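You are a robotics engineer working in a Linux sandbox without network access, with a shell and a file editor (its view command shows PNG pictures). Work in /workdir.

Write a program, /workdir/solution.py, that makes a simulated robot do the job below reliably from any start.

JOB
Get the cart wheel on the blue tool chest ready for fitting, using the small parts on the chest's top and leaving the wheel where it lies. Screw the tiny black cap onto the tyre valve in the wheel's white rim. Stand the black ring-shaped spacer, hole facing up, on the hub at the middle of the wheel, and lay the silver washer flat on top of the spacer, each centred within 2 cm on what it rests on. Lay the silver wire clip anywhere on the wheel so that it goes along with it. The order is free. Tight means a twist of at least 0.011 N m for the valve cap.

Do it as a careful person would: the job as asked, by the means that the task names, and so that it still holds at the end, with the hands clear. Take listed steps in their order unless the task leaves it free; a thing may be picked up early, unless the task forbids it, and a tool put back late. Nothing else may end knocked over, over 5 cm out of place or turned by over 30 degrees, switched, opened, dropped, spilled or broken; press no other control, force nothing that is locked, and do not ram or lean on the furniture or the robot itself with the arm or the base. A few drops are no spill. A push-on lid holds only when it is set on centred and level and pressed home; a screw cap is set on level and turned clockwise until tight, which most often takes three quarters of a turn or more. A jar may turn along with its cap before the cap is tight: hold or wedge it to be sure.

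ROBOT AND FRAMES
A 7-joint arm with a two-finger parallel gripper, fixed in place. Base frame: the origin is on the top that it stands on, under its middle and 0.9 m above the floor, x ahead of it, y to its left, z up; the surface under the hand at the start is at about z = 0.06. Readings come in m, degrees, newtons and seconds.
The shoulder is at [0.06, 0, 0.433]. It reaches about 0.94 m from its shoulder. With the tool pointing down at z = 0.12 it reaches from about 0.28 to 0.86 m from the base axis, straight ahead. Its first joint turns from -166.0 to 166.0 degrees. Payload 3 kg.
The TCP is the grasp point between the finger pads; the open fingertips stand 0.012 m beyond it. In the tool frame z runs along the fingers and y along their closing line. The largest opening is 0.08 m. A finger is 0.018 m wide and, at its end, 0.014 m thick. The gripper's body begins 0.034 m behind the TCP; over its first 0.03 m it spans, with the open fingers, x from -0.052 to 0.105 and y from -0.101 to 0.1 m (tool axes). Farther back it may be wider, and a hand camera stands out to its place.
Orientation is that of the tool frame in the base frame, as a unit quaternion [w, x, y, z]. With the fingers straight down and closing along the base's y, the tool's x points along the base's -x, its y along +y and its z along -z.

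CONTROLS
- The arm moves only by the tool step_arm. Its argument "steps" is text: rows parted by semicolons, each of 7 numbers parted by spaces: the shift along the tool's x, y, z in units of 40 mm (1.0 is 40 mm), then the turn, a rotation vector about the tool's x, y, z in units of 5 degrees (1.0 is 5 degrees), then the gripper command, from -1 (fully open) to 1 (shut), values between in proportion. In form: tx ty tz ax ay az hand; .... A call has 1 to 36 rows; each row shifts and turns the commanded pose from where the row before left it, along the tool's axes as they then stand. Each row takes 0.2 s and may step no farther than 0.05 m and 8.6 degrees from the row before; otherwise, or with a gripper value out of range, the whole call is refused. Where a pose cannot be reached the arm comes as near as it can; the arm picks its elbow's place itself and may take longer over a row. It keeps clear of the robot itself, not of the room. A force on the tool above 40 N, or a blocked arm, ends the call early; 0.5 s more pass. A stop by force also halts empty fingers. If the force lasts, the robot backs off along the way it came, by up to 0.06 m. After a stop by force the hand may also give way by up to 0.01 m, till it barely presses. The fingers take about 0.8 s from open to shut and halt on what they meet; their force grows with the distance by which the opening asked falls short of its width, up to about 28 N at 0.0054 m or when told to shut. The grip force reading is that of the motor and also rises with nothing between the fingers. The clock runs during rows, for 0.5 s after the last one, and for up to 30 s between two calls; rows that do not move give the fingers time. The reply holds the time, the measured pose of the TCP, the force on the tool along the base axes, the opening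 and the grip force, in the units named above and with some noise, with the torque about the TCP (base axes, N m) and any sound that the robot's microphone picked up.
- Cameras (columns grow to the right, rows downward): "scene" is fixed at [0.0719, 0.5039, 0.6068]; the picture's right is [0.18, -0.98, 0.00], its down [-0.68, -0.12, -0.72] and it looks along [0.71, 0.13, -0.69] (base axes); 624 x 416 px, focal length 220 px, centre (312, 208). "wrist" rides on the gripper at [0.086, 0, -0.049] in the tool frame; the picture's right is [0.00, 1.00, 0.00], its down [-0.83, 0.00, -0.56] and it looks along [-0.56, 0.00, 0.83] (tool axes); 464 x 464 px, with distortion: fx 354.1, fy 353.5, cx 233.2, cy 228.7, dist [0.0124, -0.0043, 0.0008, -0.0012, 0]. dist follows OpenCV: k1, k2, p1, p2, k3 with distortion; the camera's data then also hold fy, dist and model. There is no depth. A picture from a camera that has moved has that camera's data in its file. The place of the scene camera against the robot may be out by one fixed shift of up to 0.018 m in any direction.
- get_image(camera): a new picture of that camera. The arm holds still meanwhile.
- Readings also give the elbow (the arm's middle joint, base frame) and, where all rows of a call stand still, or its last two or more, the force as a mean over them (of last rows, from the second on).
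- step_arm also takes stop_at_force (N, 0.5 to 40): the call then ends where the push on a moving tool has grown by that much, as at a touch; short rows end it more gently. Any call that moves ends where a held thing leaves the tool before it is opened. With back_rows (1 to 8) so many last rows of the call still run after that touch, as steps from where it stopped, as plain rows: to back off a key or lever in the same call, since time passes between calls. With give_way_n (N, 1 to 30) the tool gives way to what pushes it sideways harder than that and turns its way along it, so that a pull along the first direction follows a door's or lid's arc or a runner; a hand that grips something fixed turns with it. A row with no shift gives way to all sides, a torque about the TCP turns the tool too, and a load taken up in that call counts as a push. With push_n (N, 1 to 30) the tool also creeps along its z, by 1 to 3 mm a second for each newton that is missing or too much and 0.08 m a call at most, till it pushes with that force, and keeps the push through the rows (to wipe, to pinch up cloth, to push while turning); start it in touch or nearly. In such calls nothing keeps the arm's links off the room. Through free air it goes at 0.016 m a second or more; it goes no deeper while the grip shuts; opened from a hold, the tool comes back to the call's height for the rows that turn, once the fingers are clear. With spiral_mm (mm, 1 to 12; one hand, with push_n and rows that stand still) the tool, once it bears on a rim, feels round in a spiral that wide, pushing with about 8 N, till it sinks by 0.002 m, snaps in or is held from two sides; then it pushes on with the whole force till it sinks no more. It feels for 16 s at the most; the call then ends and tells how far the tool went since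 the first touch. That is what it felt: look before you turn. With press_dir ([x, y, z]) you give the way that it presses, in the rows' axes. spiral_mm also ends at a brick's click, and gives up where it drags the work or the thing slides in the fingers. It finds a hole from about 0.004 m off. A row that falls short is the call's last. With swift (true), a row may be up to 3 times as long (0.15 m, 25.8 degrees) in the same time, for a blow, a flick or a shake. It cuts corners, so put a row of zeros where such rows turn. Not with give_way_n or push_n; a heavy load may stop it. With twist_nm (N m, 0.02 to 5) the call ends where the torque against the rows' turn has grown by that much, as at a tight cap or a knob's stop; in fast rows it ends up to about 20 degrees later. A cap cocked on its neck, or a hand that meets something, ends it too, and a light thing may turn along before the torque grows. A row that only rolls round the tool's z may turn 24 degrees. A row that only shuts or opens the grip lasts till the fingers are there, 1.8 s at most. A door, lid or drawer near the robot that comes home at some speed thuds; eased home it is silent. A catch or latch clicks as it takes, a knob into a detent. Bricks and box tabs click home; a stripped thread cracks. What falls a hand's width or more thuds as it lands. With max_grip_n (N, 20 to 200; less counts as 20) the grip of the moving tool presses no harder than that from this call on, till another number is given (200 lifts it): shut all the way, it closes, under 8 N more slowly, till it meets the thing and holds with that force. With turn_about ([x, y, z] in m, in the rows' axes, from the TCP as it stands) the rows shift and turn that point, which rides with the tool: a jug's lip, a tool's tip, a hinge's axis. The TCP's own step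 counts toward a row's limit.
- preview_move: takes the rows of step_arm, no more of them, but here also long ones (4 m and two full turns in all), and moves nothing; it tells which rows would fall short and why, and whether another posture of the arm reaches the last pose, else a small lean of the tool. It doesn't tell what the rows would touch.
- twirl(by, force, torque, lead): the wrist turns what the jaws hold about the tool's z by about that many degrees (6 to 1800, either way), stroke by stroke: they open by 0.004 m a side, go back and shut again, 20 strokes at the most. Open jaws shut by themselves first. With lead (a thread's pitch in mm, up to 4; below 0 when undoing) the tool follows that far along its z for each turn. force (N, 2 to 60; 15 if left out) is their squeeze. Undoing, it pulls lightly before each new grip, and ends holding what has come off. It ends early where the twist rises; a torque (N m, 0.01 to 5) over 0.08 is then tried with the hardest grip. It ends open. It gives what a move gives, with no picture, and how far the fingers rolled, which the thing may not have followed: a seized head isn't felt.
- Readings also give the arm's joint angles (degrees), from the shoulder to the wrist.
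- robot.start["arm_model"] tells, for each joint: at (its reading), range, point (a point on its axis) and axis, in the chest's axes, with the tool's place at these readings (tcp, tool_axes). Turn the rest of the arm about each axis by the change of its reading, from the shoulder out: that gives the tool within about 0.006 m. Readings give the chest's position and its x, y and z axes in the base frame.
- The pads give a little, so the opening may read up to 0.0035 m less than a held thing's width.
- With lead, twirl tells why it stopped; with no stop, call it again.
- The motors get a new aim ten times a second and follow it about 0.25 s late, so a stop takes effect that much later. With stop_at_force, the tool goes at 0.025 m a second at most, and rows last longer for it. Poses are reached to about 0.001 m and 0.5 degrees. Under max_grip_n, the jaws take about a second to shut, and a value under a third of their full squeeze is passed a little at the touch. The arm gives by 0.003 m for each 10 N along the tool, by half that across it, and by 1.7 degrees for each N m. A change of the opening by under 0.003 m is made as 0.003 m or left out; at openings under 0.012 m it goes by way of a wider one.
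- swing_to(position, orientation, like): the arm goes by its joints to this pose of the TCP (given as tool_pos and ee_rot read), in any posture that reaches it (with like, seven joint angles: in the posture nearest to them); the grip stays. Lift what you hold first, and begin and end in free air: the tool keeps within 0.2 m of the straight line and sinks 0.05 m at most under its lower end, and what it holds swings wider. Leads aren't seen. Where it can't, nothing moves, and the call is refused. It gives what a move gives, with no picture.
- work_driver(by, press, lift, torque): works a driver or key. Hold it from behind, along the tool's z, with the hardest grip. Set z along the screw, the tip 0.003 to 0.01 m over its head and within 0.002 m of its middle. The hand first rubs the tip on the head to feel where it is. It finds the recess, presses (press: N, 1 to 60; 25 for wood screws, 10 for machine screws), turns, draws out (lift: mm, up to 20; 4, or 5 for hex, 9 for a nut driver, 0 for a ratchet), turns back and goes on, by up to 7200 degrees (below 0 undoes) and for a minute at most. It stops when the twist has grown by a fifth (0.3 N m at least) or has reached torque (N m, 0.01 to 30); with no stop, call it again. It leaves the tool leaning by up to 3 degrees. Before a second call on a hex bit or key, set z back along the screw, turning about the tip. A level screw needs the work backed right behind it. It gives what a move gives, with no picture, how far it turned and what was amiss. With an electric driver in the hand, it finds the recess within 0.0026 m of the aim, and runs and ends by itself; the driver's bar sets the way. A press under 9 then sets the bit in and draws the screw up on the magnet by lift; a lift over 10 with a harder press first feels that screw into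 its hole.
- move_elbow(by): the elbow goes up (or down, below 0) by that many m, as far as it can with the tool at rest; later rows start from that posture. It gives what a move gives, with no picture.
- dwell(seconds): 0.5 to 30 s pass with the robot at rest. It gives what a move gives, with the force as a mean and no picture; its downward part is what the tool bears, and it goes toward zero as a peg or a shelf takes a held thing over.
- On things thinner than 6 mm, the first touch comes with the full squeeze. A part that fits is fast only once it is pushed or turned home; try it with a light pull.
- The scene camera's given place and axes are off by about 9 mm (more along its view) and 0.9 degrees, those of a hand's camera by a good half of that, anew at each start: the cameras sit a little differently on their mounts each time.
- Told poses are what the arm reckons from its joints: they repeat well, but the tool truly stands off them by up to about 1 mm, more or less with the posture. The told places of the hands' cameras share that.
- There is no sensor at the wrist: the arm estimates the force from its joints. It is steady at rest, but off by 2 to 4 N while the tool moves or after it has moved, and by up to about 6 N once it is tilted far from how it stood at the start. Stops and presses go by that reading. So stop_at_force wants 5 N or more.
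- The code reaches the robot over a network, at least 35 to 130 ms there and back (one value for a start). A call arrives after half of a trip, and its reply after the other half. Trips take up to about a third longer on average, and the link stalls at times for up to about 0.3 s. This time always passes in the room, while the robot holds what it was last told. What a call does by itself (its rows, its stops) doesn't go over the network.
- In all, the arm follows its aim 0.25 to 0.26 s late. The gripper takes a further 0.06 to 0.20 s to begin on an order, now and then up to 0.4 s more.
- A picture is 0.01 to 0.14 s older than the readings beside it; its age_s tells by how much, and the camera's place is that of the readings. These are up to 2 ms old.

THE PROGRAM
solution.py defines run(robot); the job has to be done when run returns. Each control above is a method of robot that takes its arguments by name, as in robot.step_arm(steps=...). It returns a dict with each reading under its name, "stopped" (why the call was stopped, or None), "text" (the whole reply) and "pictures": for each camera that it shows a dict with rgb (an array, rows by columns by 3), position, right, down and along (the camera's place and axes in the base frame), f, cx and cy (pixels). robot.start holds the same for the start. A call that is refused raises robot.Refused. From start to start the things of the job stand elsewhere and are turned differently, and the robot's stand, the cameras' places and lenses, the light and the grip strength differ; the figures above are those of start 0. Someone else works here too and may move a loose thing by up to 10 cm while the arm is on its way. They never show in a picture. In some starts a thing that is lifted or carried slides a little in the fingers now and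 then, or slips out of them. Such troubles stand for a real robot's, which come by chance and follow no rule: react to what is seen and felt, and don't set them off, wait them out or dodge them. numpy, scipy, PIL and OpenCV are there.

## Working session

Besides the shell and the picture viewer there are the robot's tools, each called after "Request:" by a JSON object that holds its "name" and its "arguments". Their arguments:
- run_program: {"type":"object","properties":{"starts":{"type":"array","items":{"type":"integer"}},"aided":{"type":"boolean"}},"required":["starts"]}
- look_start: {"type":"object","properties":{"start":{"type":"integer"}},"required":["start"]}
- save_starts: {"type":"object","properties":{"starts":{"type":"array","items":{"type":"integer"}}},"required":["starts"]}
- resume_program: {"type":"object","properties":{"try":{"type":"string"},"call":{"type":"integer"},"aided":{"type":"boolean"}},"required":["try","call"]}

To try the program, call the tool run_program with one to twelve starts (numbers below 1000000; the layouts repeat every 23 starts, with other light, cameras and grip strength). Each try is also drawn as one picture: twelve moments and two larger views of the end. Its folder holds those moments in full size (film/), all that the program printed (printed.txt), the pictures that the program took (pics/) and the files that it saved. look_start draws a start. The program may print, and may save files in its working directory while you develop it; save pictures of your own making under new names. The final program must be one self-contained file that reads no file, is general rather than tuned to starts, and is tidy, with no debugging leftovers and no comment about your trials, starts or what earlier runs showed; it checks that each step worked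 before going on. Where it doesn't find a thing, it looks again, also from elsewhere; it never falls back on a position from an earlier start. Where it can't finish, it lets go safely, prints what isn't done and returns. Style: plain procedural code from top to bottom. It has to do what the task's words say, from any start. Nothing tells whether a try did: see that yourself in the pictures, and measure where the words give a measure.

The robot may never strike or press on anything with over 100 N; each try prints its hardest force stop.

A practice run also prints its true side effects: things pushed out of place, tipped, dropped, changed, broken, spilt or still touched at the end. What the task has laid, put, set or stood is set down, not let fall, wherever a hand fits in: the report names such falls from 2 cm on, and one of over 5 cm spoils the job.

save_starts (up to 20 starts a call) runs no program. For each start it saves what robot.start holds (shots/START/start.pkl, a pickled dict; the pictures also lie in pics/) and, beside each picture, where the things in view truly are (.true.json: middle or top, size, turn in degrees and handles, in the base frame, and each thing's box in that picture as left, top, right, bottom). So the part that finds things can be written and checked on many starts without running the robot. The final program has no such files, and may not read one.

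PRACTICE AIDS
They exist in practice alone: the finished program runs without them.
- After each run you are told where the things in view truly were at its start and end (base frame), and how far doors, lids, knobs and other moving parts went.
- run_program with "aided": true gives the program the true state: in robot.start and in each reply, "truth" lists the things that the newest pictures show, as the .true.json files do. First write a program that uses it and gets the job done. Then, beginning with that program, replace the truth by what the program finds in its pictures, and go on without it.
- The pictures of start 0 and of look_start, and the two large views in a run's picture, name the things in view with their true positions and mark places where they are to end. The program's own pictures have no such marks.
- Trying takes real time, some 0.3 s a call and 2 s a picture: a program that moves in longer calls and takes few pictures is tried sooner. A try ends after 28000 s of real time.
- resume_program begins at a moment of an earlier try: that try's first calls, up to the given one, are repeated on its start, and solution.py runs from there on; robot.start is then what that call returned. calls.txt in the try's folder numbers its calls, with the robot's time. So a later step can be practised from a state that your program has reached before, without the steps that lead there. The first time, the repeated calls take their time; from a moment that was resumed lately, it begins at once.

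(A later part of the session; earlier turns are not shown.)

View /workdir/runs/022_start28/film.png

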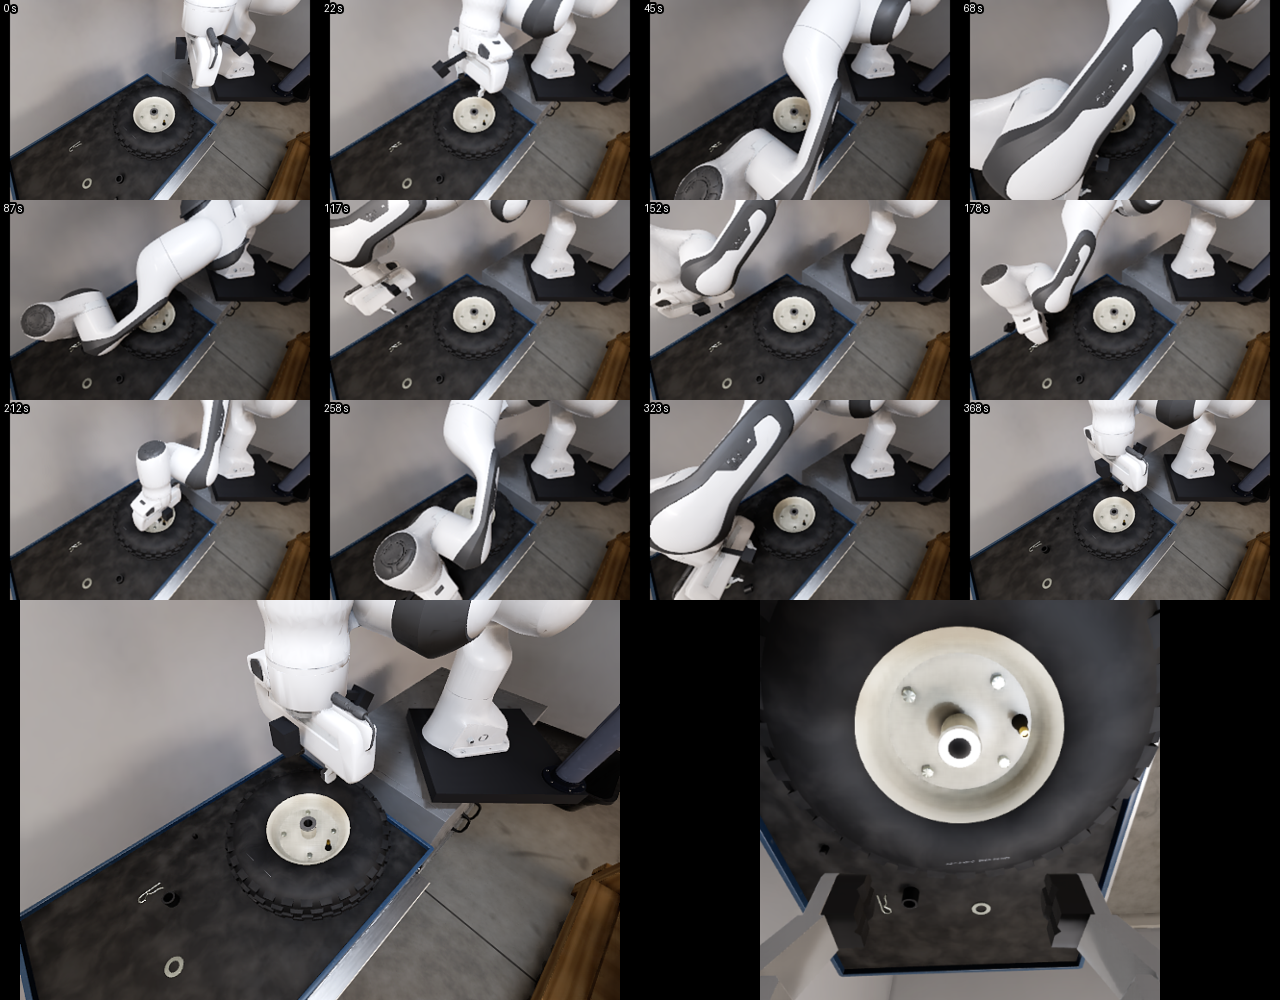

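```bash
cd /workdir && wc -l dev/*.py && cat dev/p1_core.py
```

```text
   80 dev/base.py
   27 dev/c1.py
   36 dev/cam.py
   46 dev/dbg.py
   20 dev/e1.py
   22 dev/e2.py
   11 dev/e3.py
    9 dev/e4.py
   11 dev/e5.py
    6 dev/e6.py
   41 dev/e7.py
    8 dev/e8.py
  313 dev/p1_core.py
  172 dev/p2_wheel.py
   99 dev/p3_new.py
  123 dev/p3_parts.py
  208 dev/p4_plan.py
  163 dev/p5_job.py
    8 dev/x1.py
   21 dev/x2.py
  108 dev/x3.py
   14 dev/x4.py
 1546 total
"""Get the cart wheel ready for fitting: valve cap, spacer, washer and wire clip.

Lengths are in metres and angles in degrees, in the base frame. A pose of the hand is
[x, y, z, yaw, tilt]: yaw is the heading that the hand camera looks toward, and tilt leans the
fingers toward that heading. The dict `s` holds all that is known during a run. A part is a dict
with its kind, the point on the ground under its middle (pos), the way it rests (stance) and the
heading of its length (angle).
"""
import itertools

import cv2
import numpy as np
from scipy.ndimage import gaussian_filter1d, maximum_filter1d
from scipy.optimize import least_squares
from scipy.spatial.transform import Rotation

# The robot.
SHOULDER = np.array([0.06, 0.0, 0.433])
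ARM_LENGTH = 0.7194                     # shoulder to wrist centre, stretched
WRIST_BACK, WRIST_ASIDE = 0.207, 0.088  # wrist centre, from the TCP
TURNS = (-110, 205)                     # yaws that the last joint allows, from the arm's heading
LEAN_OUT = ((0.3, 0.8), (7, 54))        # distances, and how far the fingers can lean outward there
TIP, PAD = 0.0125, 0.009                # fingertips beyond the TCP; half a finger's width
FINGER = ((TIP, 0.0, 0.014), (-0.010, 0.0, 0.016), (-0.034, 0.012, 0.040))   # z, inner y, outer y
CAMERA_AT = np.array([0.086, 0.0, -0.049])
CAMERA_ALONG = np.array([-0.562, 0.0, 0.827])

# The chest and the wheel; heights are above the chest's top.
NOMINAL_TOP = 0.06
MAT_HALF, LIP_W, LIP_H = np.array([0.332, 0.221]), 0.008, 0.010
CLEAR_H = 0.15                          # with the TCP this high the hand clears everything
HOVER = 0.10                            # height of the last look before a grasp
TYRE_R, TYRE_H, CREST_R = 0.166, 0.085, 0.12
RIM_R, RIM_H = 0.0823, 0.0732
HUB_R, HUB_H, BORE_R = 0.0163, 0.082, 0.0087
VALVE_OFFSET, VALVE_H, VALVE_R = 0.052, 0.0725, 0.006
WHEEL_SHAPE = 0.001 * np.array([        # radius and height, from the hub over the dish to the tread
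    (16.3, 82), (16.4, 47), (75, 47), (78, 72), (90, 76.8), (100, 81.7), (110, 85), (135, 85),
    (141, 81.5), (151, 74), (159, 68), (166, 55), (166.1, 0)]).T

# The small parts.
RADIUS = {'cap': 0.00475, 'spacer': 0.012, 'washer': 0.015, 'clip': 0.0065}   # clip: half its waist
HEIGHT = {'cap': 0.012, 'spacer': 0.022, 'washer': 0.002, 'clip': 0.0026}
FLAT = ('washer', 'clip')               # these are silver; the others are black
HOLE_R = 0.0084                         # of the spacer and of the washer
CLIP_WIRE = 0.001 * np.array([          # from the middle of its waist
    (-21.3, -5.3), (17.0, -5.1), (23.4, -3.1), (26.2, 2.4), (23.3, 7.9), (16.7, 7.9), (9.4, -0.2),
    (7.5, -0.2), (5.0, 2.8), (-1.8, 5.3), (-12.0, 4.4), (-19.8, 9.2)])

UP = np.array([0.0, 0.0, 1.0])
RISE = np.array([0.0, 0.0, 1.0, 0.0, 0.0])


class Failed(Exception):
    """A step could not be carried out."""


# ---------------------------------------------------------------- moving

def heading(angle):
    return np.array([np.cos(np.radians(angle)), np.sin(np.radians(angle)), 0.0])


def bearing(vector):
    return np.degrees(np.arctan2(vector[1], vector[0]))


def azimuth(point):
    return bearing(point[:2] - SHOULDER[:2])


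def gap(a, b):
    """Level distance between points."""
    return np.linalg.norm(a[..., :2] - b[..., :2], axis=-1)


def at_height(point, z):
    return np.array([point[0], point[1], z])


def attitude(yaw, tilt):
    return Rotation.from_euler('ZY', [yaw, 180.0 - tilt], degrees=True).as_matrix()


def on_hand(pose, points):
    """Where points that are given in the tool's axes lie at this pose."""
    return pose[:3] + points @ attitude(*pose[3:]).T


def pose_for(tool_point, point, yaw, tilt):
    """The pose that brings a point of the tool to a point in the room."""
    return np.r_[point - attitude(yaw, tilt) @ tool_point, yaw, tilt]


def tool_frame(s):
    w, x, y, z = s['reading']['ee_rot']
    return np.array(s['reading']['tool_pos']), Rotation.from_quat([x, y, z, w]).as_matrix()


def hand_pose(s):
    """The present pose, its yaw unwrapped the way that the last joint is wound."""
    pos, axes = tool_frame(s)
    wound = azimuth(pos) - s['reading']['joint angles'][6]
    yaw = wound + (bearing(axes[:, 1]) - 90.0 - wound + 180.0) % 360.0 - 180.0
    return np.r_[pos, yaw, np.degrees(np.arctan2(axes[:, 2] @ heading(yaw), -axes[2, 2]))]


def command(s, name, **arguments):
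    s['reading'] = getattr(s['robot'], name)(**arguments)
    return s['reading']


def send_rows(s, rows, **options):
    hand = np.clip(1.0 - s['opening'] / 0.04, -1.0, 1.0)
    steps = '; '.join(' '.join('%.5f' % v for v in [*row, hand]) for row in rows)
    return command(s, 'step_arm', steps=steps, **options)


def move(s, *poses, step=0.04, **options):
    """Go through these poses in straight lines. Returns why the move was stopped, or None."""
    pos, axes = s['aim'] or tool_frame(s)
    last, rows = np.r_[pos, hand_pose(s)[3:]], []
    for pose in poses:
        count = np.ceil(max(np.linalg.norm((pose - last)[:3]) / step, np.linalg.norm((pose - last)[3:]) / 7.5, 1))
        for last in np.linspace(last, pose, int(count) + 1)[1:]:
            after = attitude(*last[3:])
            turn = Rotation.from_matrix(axes.T @ after).as_rotvec(degrees=True)
            rows.append([*(axes.T @ (last[:3] - pos) / 0.04), *(turn / 5.0)])
            pos, axes = last[:3], after
    for first in range(0, len(rows), 36):
        reading = send_rows(s, rows[first:first + 36], **options)
        stopped = reading['stopped'] or next((key for key in reading if key.startswith('out of reach')), None)
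        if stopped:
            s['aim'] = None
            return stopped
    # The rows add up on the commanded pose, which is tracked and kept near the measured one.
    reached, reached_axes = tool_frame(s)
    lag = Rotation.from_matrix(axes.T @ reached_axes).as_rotvec()
    s['aim'] = (pos + 0.3 * (reached - pos), axes @ Rotation.from_rotvec(0.3 * lag).as_matrix())
    return None


def go(s, *poses, **options):
    """A move that has to arrive."""
    stopped = move(s, *poses, **options)
    if stopped:
        raise Failed('a move was ' + stopped.split(';')[0])


def set_opening(s, opening, **options):
    s['opening'] = opening
    send_rows(s, [[0.0] * 6], **options)


def reach_left(pose):
    """How much farther the arm could stretch with the hand in this pose."""
    along = attitude(*pose[3:])[:, 2]
    back = pose[:3] - WRIST_BACK * along - SHOULDER
    return ARM_LENGTH - np.hypot(back @ along, np.linalg.norm(np.cross(back, along)) - WRIST_ASIDE)


def within_reach(pose, spare):
    """The pose, drawn toward the robot till the arm has this much reach to spare."""
    for _ in range(60):
        if reach_left(pose) < spare:
            pose = pose - 0.005 * np.r_[heading(azimuth(pose)), 0.0, 0.0]
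    return pose


def travel(s, pose):
    """Go to a pose through free air: up, across and down, turning well within reach."""
    here = hand_pose(s)
    swing = np.linalg.norm((pose - here)[3:])
    if gap(here, pose) < 0.015 and swing < 6:
        return go(s, pose)
    start, end = (p + max(s['top'] + CLEAR_H - p[2], 0.0) * RISE for p in (here, pose))
    across = [within_reach(p, 0.01) for p in np.linspace(start, end, int(swing / 21) + 2)[1:-1]]
    return go(s, start, *across, end, pose)


# ---------------------------------------------------------------- cameras

def make_view(picture, mount=np.zeros(6)):
    """A picture freed of lens distortion; 'tone' is its log brightness, NaN where nothing is seen."""
    lens = np.array([[picture['f'], 0.0, picture['cx']],
                     [0.0, picture.get('fy', picture['f']), picture['cy']], [0.0, 0.0, 1.0]])
    maps = cv2.initUndistortRectifyMap(lens, np.array(picture.get('dist', np.zeros(5)), float), None, lens,
                                       picture['rgb'].shape[1::-1], cv2.CV_32FC1)
    rgb = cv2.remap(picture['rgb'], *maps, cv2.INTER_CUBIC, borderMode=cv2.BORDER_REPLICATE).astype(np.float32)
    view = {'rgb': rgb, 'tone': np.log(cv2.GaussianBlur(rgb.mean(axis=2), (0, 0), 0.7) + 10), 'lens': lens,
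            'told_origin': np.array(picture['position'], float),
            'told_axes': np.column_stack([picture[k] for k in ('right', 'down', 'along')])}
    return remount(view, mount)


def remount(view, mount):
    """The view with the camera's mounting error (a shift and a turn) applied."""
    return dict(view, origin=view['told_origin'] + view['told_axes'] @ mount[:3],
                axes=view['told_axes'] @ Rotation.from_rotvec(mount[3:]).as_matrix())


def blank(view, points):
    """The view without the convex solid that these points span."""
    ahead = points[(points - view['origin']) @ view['axes'][:, 2] > 0.015]
    if len(ahead) < 3:
        return view
    outline = cv2.convexHull(project(view, ahead).round().astype(np.int32))
    return dict(view, tone=cv2.fillConvexPoly(view['tone'].copy(), outline, np.nan))


def look(s):
    """A view from the hand camera, without the fingers."""
    view = make_view(s['robot'].get_image(camera='wrist')['pictures']['wrist'], s['mount'])
    half = s['reading']['gripper_width'] / 2
    for side in (-1, 1):
        for ends in zip(FINGER, FINGER[1:]):
            corners = [(x, side * (half + y), z + 0.0015) for z, inner, outer in ends
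                       for y in (inner - 0.001, outer + 0.002) for x in (-0.012, 0.012)]
            view = blank(view, on_hand(hand_pose(s), np.array(corners)))
    return view


def look_at(s, point, turn, tilt, distance):
    """A view of a point; `turn` is the yaw counted from the heading of the arm."""
    pose = pose_for(CAMERA_AT + distance * CAMERA_ALONG, point, azimuth(point) + turn, tilt)
    travel(s, within_reach(pose, 0.015))
    return look(s)


def project(view, points):
    rays = (points - view['origin']).astype(np.float32) @ (view['axes'] @ view['lens'].T).astype(np.float32)
    return rays[..., :2] / np.maximum(rays[..., 2:], 1e-4)


def on_level(view, pixels, z):
    """Where the rays through these pixels meet the level plane at height z."""
    rays = np.column_stack([pixels, np.ones(len(pixels))]) @ (view['axes'] @ np.linalg.inv(view['lens'])).T
    return view['origin'] + rays * ((z - view['origin'][2]) / rays[:, 2])[:, None]


def sample(image, pixels):
    """The image's values at these pixels, NaN outside it."""
    table = np.clip(pixels, -9, 9999).astype(np.float32).reshape(-1, pixels.shape[-2], 2)
    return cv2.remap(image, table, None, cv2.INTER_LINEAR, borderValue=np.nan).reshape(pixels.shape[:-1])


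def tone_at(view, points):
    return sample(view['tone'], project(view, points))


def level_grid(centre, half, cell):
    ticks = cell * np.arange(-round(half / cell), round(half / cell) + 1)
    x, y = np.meshgrid(centre[0] + ticks, centre[1] + ticks)
    return np.stack([x, y, np.full_like(x, centre[2])], axis=-1)


def arc(radius, z, angles):
    angles = np.radians(angles)
    return np.column_stack([radius * np.cos(angles), radius * np.sin(angles), z + 0 * angles])


def ring(centre, radius, count):
    return centre + arc(radius, 0.0, np.arange(count) * 360 / count)


def circle_edge(view, centre, radius, sign, span, count):
    """Pixels of the edge found within `span` pixels of a level circle's image.

    sign is 1 where the picture gets brighter outward and -1 where it gets darker.
    """
    guess = project(view, ring(centre, radius, count))
    normal = (np.roll(guess, -1, axis=0) - np.roll(guess, 1, axis=0))[:, ::-1] * [1, -1]
    normal /= np.linalg.norm(normal, axis=1, keepdims=True) + 1e-9
    normal *= np.sign(np.sum((guess - guess.mean(axis=0)) * normal))
    offsets = np.arange(-span - 2, span + 2.1, 0.25)
    profile = np.exp(sample(view['tone'], guess[:, None] + offsets[:, None] * normal[:, None]))
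    slope = np.nan_to_num(4 * sign * gaussian_filter1d(profile, 2, axis=1, order=1, mode='nearest')[:, 8:-8])
    best = np.clip(slope.argmax(axis=1), 1, slope.shape[1] - 2)
    before, peak, after = (slope[np.arange(count), best + k] for k in (-1, 0, 1))
    fine = 0.125 * (after - before) / np.maximum(2 * peak - before - after, 1e-6)
    found = guess + (offsets[8:-8][best] + np.clip(fine, -0.25, 0.25))[:, None] * normal
    return found[(peak >= np.maximum(before, after)) & (before * after > 0) & (peak > max(1.5, np.median(peak) / 4))]


def fit_circle(view, centre, radius, sign, spans, count=96):
    """Fit a level circle to an edge; returns its centre and the share of its edge that fits."""
    for span in spans:
        edge = circle_edge(view, centre, radius, sign, span, count)
        if len(edge) < count / 4:
            return centre, 0.0
        points = on_level(view, edge, centre[2])[:, :2]
        fit = least_squares(lambda c: np.linalg.norm(points - c[:2], axis=1) - c[2], [*centre[:2], radius],
                            loss='cauchy', f_scale=0.0002 * span, x_scale=0.001)
        centre, radius = at_height(fit.x, centre[2]), fit.x[2]
    return centre, np.sum(np.abs(fit.fun) < 0.001) / count


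def contrasts(view, pattern, places, softness):
    """How well each pair of a pattern holds at these places, from -1 to 1.

    A pattern is two arrays of points: those of the first should look lighter than their partners.
    """
    light, dark = (tone_at(view, places + points) for points in pattern)
    return np.nan_to_num(np.tanh((light - dark) / softness))


def best_shift(view, pattern, centre, half, cell, softness=0.25):
    """Slide a pattern over a level square; returns the best place and its score."""
    places = level_grid(centre, half, cell).reshape(-1, 1, 3)
    score = contrasts(view, pattern, places, softness).mean(axis=1)
    weight = np.clip(score - score.max() + 0.04 * abs(score.max()) + 1e-6, 0.0, None)
    weight *= np.linalg.norm(places[:, 0] - places[score.argmax(), 0], axis=1) < 3.1 * cell
    return at_height(weight @ places[:, 0] / weight.sum(), centre[2]), float(score.max())
```

```bash
cd /workdir && cat dev/p2_wheel.py dev/p3_parts.py
```

```text
# ---------------------------------------------------------------- the wheel

def rim_candidates(view, top):
    """Places within reach where a white disc lies in a black ring: (contrast, centre), best first."""
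    cell = 0.004
    grid = level_grid([0.2, 0.0, top + RIM_H + 0.005], 0.8, cell)
    image = cv2.GaussianBlur(tone_at(view, grid), (5, 5), 1.2)
    steps = []
    for angle in range(0, 360, 22):
        shifted = [np.roll(image, -np.round(r / cell * heading(angle)[1::-1]).astype(int), (0, 1))
                   for r in (0.035, 0.066, 0.100, 0.125)]
        steps.append((shifted[0] + shifted[1]) / 2 - np.maximum(shifted[2], shifted[3]))
    steps = np.sort(np.nan_to_num(steps), axis=0)
    score = cv2.GaussianBlur(steps[2:9].mean(axis=0), (0, 0), 1.0)
    distance = gap(grid, SHOULDER)
    peaks = (score == cv2.dilate(score, np.ones((31, 31), np.uint8))) & (score > 0.25)
    peaks &= (distance > 0.25) & (distance < 0.75)
    found = [(float(c), at_height(p, top + RIM_H)) for c, p in zip(score[peaks], grid[peaks])]
    return sorted(found, key=lambda item: -item[0])


def fit_rim(view, guess):
    """The rim's centre in a view that shows most of it, or None."""
    near = [c for _, c in rim_candidates(view, guess[2] - RIM_H) if gap(c, guess) < 0.2]
    if not near:
        return None
    edge = (ring(np.zeros(3), RIM_R - 0.005, 48), ring(np.zeros(3), RIM_R + 0.005, 48))
    centre = best_shift(view, edge, near[0], 0.04, 0.003)[0]
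    centre, share = fit_circle(view, centre, RIM_R, -1, (16, 8, 4))
    return centre if share > 0.5 else None


def find_wheel(s):
    """Bring the hand camera over the wheel and return the rim's centre and that view."""
    views = [make_view(picture) for picture in s['robot'].start['pictures'].values()]
    s['scene'] = make_view(s['robot'].start['pictures']['scene'])
    post = at_height(hand_pose(s), 0.42)
    tried = []
    for turn in (0, -60, 60, 120, 180, None):
        found = [item for view in views for item in rim_candidates(view, NOMINAL_TOP)]
        found = [item for item in found if all(gap(item[1], place) > 0.08 for place in tried)]
        for contrast, place in sorted(found, key=lambda item: -item[0])[:2]:
            if contrast < 0.7 and turn is not None:
                break
            tried.append(place)
            for _ in range(2):
                view = look_at(s, place, 0, -25, 0.27)
                centre = fit_rim(view, place)
                if centre is None:
                    break
                if gap(centre, place) < 0.06:
                    return centre, view
                place = centre
        if turn is not None:
            travel(s, np.r_[post, azimuth(post) + turn, 5])
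            s['scene'] = make_view(s['robot'].get_image(camera='scene')['pictures']['scene'])
            views += [s['scene'], look(s)]
    raise Failed('the wheel was not found')


def adjust_mount(views, centre):
    """Solve for the camera's mounting error and the rim's centre from several views of the wheel."""
    unknown = np.r_[np.zeros(6), centre]
    circles = ((RIM_R, 0.0, -1, 120), (BORE_R, HUB_H - RIM_H, 1, 36))
    for span in (30, 12, 5, 3):
        edges = [(view, radius, rise, circle_edge(remount(view, unknown[:6]), unknown[6:] + rise * UP,
                                                  radius, sign, span, count))
                 for view in views for radius, rise, sign, count in circles[:1 if span > 12 else 2]]

        def misfit(u):
            return np.concatenate([u[:6] * [0.05, 0.05, 0.05, 0.02, 0.02, 0.02]] + [
                np.linalg.norm(on_level(remount(view, u[:6]), edge, u[8] + rise)[:, :2] - u[6:8], axis=1) - radius
                for view, radius, rise, edge in edges if len(edge)])
        fit = least_squares(misfit, unknown, loss='cauchy', f_scale=0.0001 * span, x_scale=0.001)
        unknown = fit.x
    return unknown[:6], unknown[6:], np.sum(np.abs(fit.fun) < 0.0007) / (156 * len(views))


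def valve_bearing(views, wheel):
    """The direction from the hub to the valve's black stem, and how clearly it stands out."""
    angles = np.arange(0, 360, 0.25)
    darkness = []
    for view in views:
        feet = ring(wheel, VALVE_OFFSET, len(angles))
        aside = np.cross(feet - view['origin'], UP)
        aside /= np.linalg.norm(aside, axis=1, keepdims=True)
        stem = feet[:, None] + np.array([0.056, 0.058, 0.060, 0.062])[:, None] * UP
        levels = [tone_at(view, stem + offset * aside[:, None]).mean(axis=1)
                  for offset in (-0.0060, -0.0028, 0.0, 0.0028, 0.0060)]
        contrast = np.minimum(levels[0], levels[4]) - np.max(levels[1:4], axis=0)
        darkness.append(np.nan_to_num(contrast).clip(0))
    score = gaussian_filter1d(np.mean(darkness, axis=0), 4, mode='wrap')
    return angles[score.argmax()], score.max()


def valve_tip(s):
    return s['wheel'] + VALVE_OFFSET * heading(s['valve_angle']) + VALVE_H * UP


def measure_wheel(s):
    """Find the wheel and its valve, and calibrate the hand camera on it."""
    for _ in range(3):
        centre, view = find_wheel(s)
        views = [look_at(s, centre, *pose) for pose in ((0, -34, 0.22), (-60, 0, 0.19), (0, 0, 0.18),
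                                                        (90, 0, 0.19), (180, 0, 0.18), (180, -15, 0.25))]
        mount, centre, share = adjust_mount(views, centre)
        wheel = centre - RIM_H * UP
        angle, contrast = valve_bearing([remount(view, mount) for view in views], wheel)
        if share > 0.6 and contrast > 0.3:
            s.update(mount=mount, wheel=wheel, top=wheel[2], valve_angle=angle)
            return [remount(view, mount) for view in views]
    raise Failed('the wheel could not be measured')


# ---------------------------------------------------------------- the chest

def blue_ridges(view, grid, cell):
    """How much bluer than its surroundings each point of the grid is."""
    blue = np.log((view['rgb'][..., 2] + 12) / (view['rgb'][..., 0] + 12))
    image = sample(cv2.GaussianBlur(blue, (0, 0), 0.8), project(view, grid))
    seen = np.isfinite(tone_at(view, grid))
    size = 2 * int(0.02 / cell) + 1
    ridge = cv2.morphologyEx(np.where(seen, image, 9.0), cv2.MORPH_TOPHAT, np.ones((size, size), np.uint8))
    return np.clip(ridge - 0.08, 0.0, 0.3) * seen, seen


def lip_points(chest, count=160):
    """Points along the middle of the chest's lip; chest is (x, y, heading)."""
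    along = np.linspace(-1, 1, count // 4)
    one = np.ones_like(along)
    square = np.vstack([np.c_[along, one], np.c_[along, -one], np.c_[one, along], np.c_[-one, along]])
    axes = np.array([heading(chest[2]), heading(chest[2] + 90)])[:, :2]
    return chest[:2] + square * (MAT_HALF + LIP_W / 2) @ axes


def on_chest(chest, points):
    """Points in the chest's own axes."""
    axes = np.array([heading(chest[2]), heading(chest[2] + 90)])[:, :2]
    return (np.asarray(points)[..., :2] - chest[:2]) @ axes.T


def inside_lip(chest, points):
    """How far inside the lip the points lie."""
    return np.min(MAT_HALF - np.abs(on_chest(chest, points)), axis=-1)


def fit_chest(s, views, guess=None):
    """Fit the rectangle of the blue lip around the wheel; returns (x, y, heading) and its support."""
    cell, half = (0.005 if guess is None else 0.002), 0.75
    grid = level_grid(s['wheel'] + 0.7 * LIP_H * UP, half, cell)
    maps = [blue_ridges(view, grid, cell) for view in views]
    ridge = sum(m[0] for m in maps) / np.maximum(sum(m[1].astype(np.float32) for m in maps), 1)
    if guess is None:
        stages = [(0.012, (0.27, 0.15), 0.01, 90, 3), (0.006, (0.02, 0.02), 0.004, 3, 1)]
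        guess = np.r_[s['wheel'][:2], 0.0]
    else:
        stages = [(0.006, (0.048, 0.048), 0.006, 4, 1), (0.003, (0.006, 0.006), 0.001, 1, 0.2)]
    for blur, spans, step, swing, swing_step in stages:
        smooth = cv2.GaussianBlur(ridge, (0, 0), blur / cell)
        shifts = np.stack(np.meshgrid(*[np.arange(-d, d + step / 2, step) for d in spans]), -1).reshape(-1, 2)
        options = []
        for angle in guess[2] + np.arange(-swing, swing + swing_step / 2, swing_step):
            centres = guess[:2] + shifts @ np.array([heading(angle), heading(angle + 90)])[:, :2]
            points = centres[:, None] + lip_points(np.array([0.0, 0.0, angle]))
            support = np.nan_to_num(sample(smooth, (points - grid[0, 0, :2]) / cell)).mean(axis=1)
            options.append((support.max(), np.r_[centres[support.argmax()], angle]))
        support, guess = max(options, key=lambda option: option[0])
    if on_chest(guess, s['wheel'])[0] > 0:
        guess[2] += 180.0
    return guess, support


# ---------------------------------------------------------------- the small parts


SPOT = {'cap': (13, 2, 8), 'spacer': (27, 5, 6), 'washer': (9, 8, 4), 'clip': (5, 8, 3)}   # cells, cells, count
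SEARCH = {'cap': 0.012, 'spacer': 0.024, 'washer': 0.018, 'clip': 0.03}     # from a spot to a part's middle
LEAST_SCORE = {'cap': 0.52, 'spacer': 0.55, 'washer': 0.6, 'clip': 0.5}


def clip_wire(angle, flip, count=40):
    """Points along the clip's wire and the level normals there."""
    lengths = np.r_[0, np.cumsum(np.linalg.norm(np.diff(CLIP_WIRE, axis=0), axis=1))]
    along = np.linspace(0.001, lengths[-1] - 0.001, count)
    wire = np.column_stack([np.interp(along, lengths, CLIP_WIRE[:, k]) for k in (0, 1)]) * [1, flip]
    wire = wire @ np.array([heading(angle), heading(angle + 90)])
    normal = np.cross(np.gradient(wire, axis=0), UP)
    return wire, normal / np.linalg.norm(normal, axis=1, keepdims=True)


def outline(part):
    """Level discs that cover a part: their centres and their radius."""
    if part['kind'] == 'clip':
        return part['pos'] + clip_wire(part['angle'], part['flip'], 20)[0], 0.002
    return part['pos'][None], np.hypot(RADIUS[part['kind']], HEIGHT[part['kind']] / 2 * (part['stance'] == 'lying'))


def stature(part):
    return 2 * RADIUS[part['kind']] if part['stance'] == 'lying' else HEIGHT[part['kind']]


def middle(part):
    return part['pos'] + stature(part) / 2 * UP


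def part_pattern(view, part, blur):
    """Light and dark points on either side of a part's edges, `blur` metres from them."""
    kind = part['kind']
    radius, height = RADIUS[kind], HEIGHT[kind]
    sight = view['origin'] - part['pos']
    around = np.arange(0, 360, 15)
    hole = (arc(HOLE_R + blur, height, around), arc(HOLE_R - blur, height, around))
    if kind == 'clip':
        wire, normal = clip_wire(part['angle'], part['flip'])
        wire = wire + height / 2 * UP
        pairs = [(wire, wire + side * (height / 2 + 1.3 * blur) * normal) for side in (-1, 1)]
    elif kind == 'washer':
        pairs = [hole, (arc(radius - blur, height, around), arc(radius + blur, height / 2, around))]
    else:
        # A black cylinder: its side is darker than both its top and the ground.
        near, far = bearing(sight) + np.linspace(-70, 70, 9), bearing(sight) + np.linspace(90, 270, 6)
        levels, flanks = np.repeat(np.linspace(0.05, 0.7, 5) * height, 2), bearing(sight) + np.tile([-90, 90], 5)
        flat = radius if kind == 'spacer' else radius - 0.00075
        pairs = [(arc(flat - blur, height, near), arc(radius + blur, height - 2 * (radius - flat), near))]
        if kind == 'spacer':
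            pairs += [hole, (arc(radius + 0.008, 0.0, near), arc(HOLE_R - 1.5 * blur, height, near + 180))]
        else:
            pairs += [(arc(flat - blur, height, far), arc(flat + blur, height, far))]
        if kind == 'cap' or np.hypot(*sight[:2]) > 0.3 * sight[2]:
            pairs += [(arc(radius + blur, levels, flanks), arc(radius - blur, levels, flanks)),
                      (arc(radius + 1.3 * blur, 0.0, near), arc(radius - 1.3 * blur, 0.0, near))]
    return tuple(np.vstack(points) for points in zip(*pairs))


def match_part(view, kind, place, half):
    """The best fit of a kind of part within `half` metres of a place on a level surface."""
    pixel = np.linalg.norm(view['origin'] - place) / view['lens'][0, 0]
    blur = max(1.6 * pixel, 0.0007)
    soft = dict(view, tone=cv2.GaussianBlur(view['tone'], (0, 0), max(0.0008 / pixel, 0.3)))
    part = {'kind': kind, 'pos': place, 'stance': 'upright', 'angle': 0.0, 'flip': 1}
    stages = [(soft, max(blur, 0.0015), half, 0.0015, range(0, 360, 9)),
              (view, blur, 0.0024, 0.0006, range(-6, 7, 3)), (view, blur, 0.0008, 0.0002, range(-2, 3))]
    for seen, offset, span, cell, turns in stages:
        trials = [part]
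        if kind == 'clip':
            flips = (-1, 1) if seen is soft else (part['flip'],)
            trials = [dict(part, angle=part['angle'] + turn, flip=flip) for turn in turns for flip in flips]
        fits = [best_shift(seen, part_pattern(view, trial, offset), part['pos'], span, cell, 0.6) for trial in trials]
        best = np.argmax([score for _, score in fits])
        part = dict(trials[best], pos=fits[best][0])
    held = np.sort(contrasts(view, part_pattern(view, part, blur), part['pos'], 0.25))
    score = held[:len(held) // 2].mean() if kind in FLAT else held.mean()
    if kind == 'cap':
        eye, turns = bearing(view['origin'] - place), np.linspace(-165, 165, 12)
        ground = arc(0.01, HEIGHT[kind] * (abs(turns) > 90), eye + turns)
        side = arc(RADIUS[kind], HEIGHT[kind] / 2, eye + turns / 4)
        score = min(score, np.percentile(contrasts(view, (ground, side), part['pos'], 0.15), 30))
    return dict(part, score=float(score))


def spots(view, grid, kind):
    """The places on a level grid where something as small and as light or dark as this part shows."""
    width, spread, count = SPOT[kind]
    tone = tone_at(view, grid)
    seen = np.isfinite(tone)
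    image = np.where(seen, tone if kind in FLAT else -tone, 9.0)
    excess = cv2.morphologyEx(image, cv2.MORPH_TOPHAT, np.ones((width, width), np.uint8))
    strength = cv2.GaussianBlur(np.clip(excess - 0.1, 0.0, 0.5) * seen, (0, 0), spread)
    peaks = (strength == cv2.dilate(strength, np.ones((15, 15), np.uint8))) & (strength > 0.015)
    return grid[peaks][np.argsort(-strength[peaks])[:count]]


def parts_on_mat(s, view, kinds):
    """The parts of these kinds that a view shows on the chest's mat."""
    tyre = ((0.0, 0.135), (0.02, 0.169), (0.07, 0.169), (TYRE_H, 0.14))
    view = blank(view, np.vstack([ring(s['wheel'] + z * UP, radius, 72) for z, radius in tyre]))
    rows, columns = np.indices(view['tone'].shape)
    for z in (0.0, LIP_H):
        ground = on_level(view, np.column_stack([columns.ravel(), rows.ravel()]), s['top'] + z)
        view['tone'] = np.where(inside_lip(s['chest'], ground).reshape(rows.shape) > 0.002, view['tone'], np.nan)
    grid = level_grid(at_height(s['chest'], s['top']), 0.41, 0.0015)
    found = {}
    for kind in (k for k in ('washer', 'spacer', 'clip', 'cap') if k in kinds):
        for place in spots(view, grid, kind):
            part = match_part(view, kind, place, SEARCH[kind])
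            if part['score'] > found.get(kind, {'score': LEAST_SCORE[kind]})['score']:
                found[kind] = part
            if part['score'] > 0.9:
                break
        if kind in found:
            centres, radius = outline(found[kind])
            view = blank(view, np.vstack([ring(centre + z * UP, radius + 0.002, 16)
                                          for centre in centres for z in (0.0, HEIGHT[kind])]))
    return found
```

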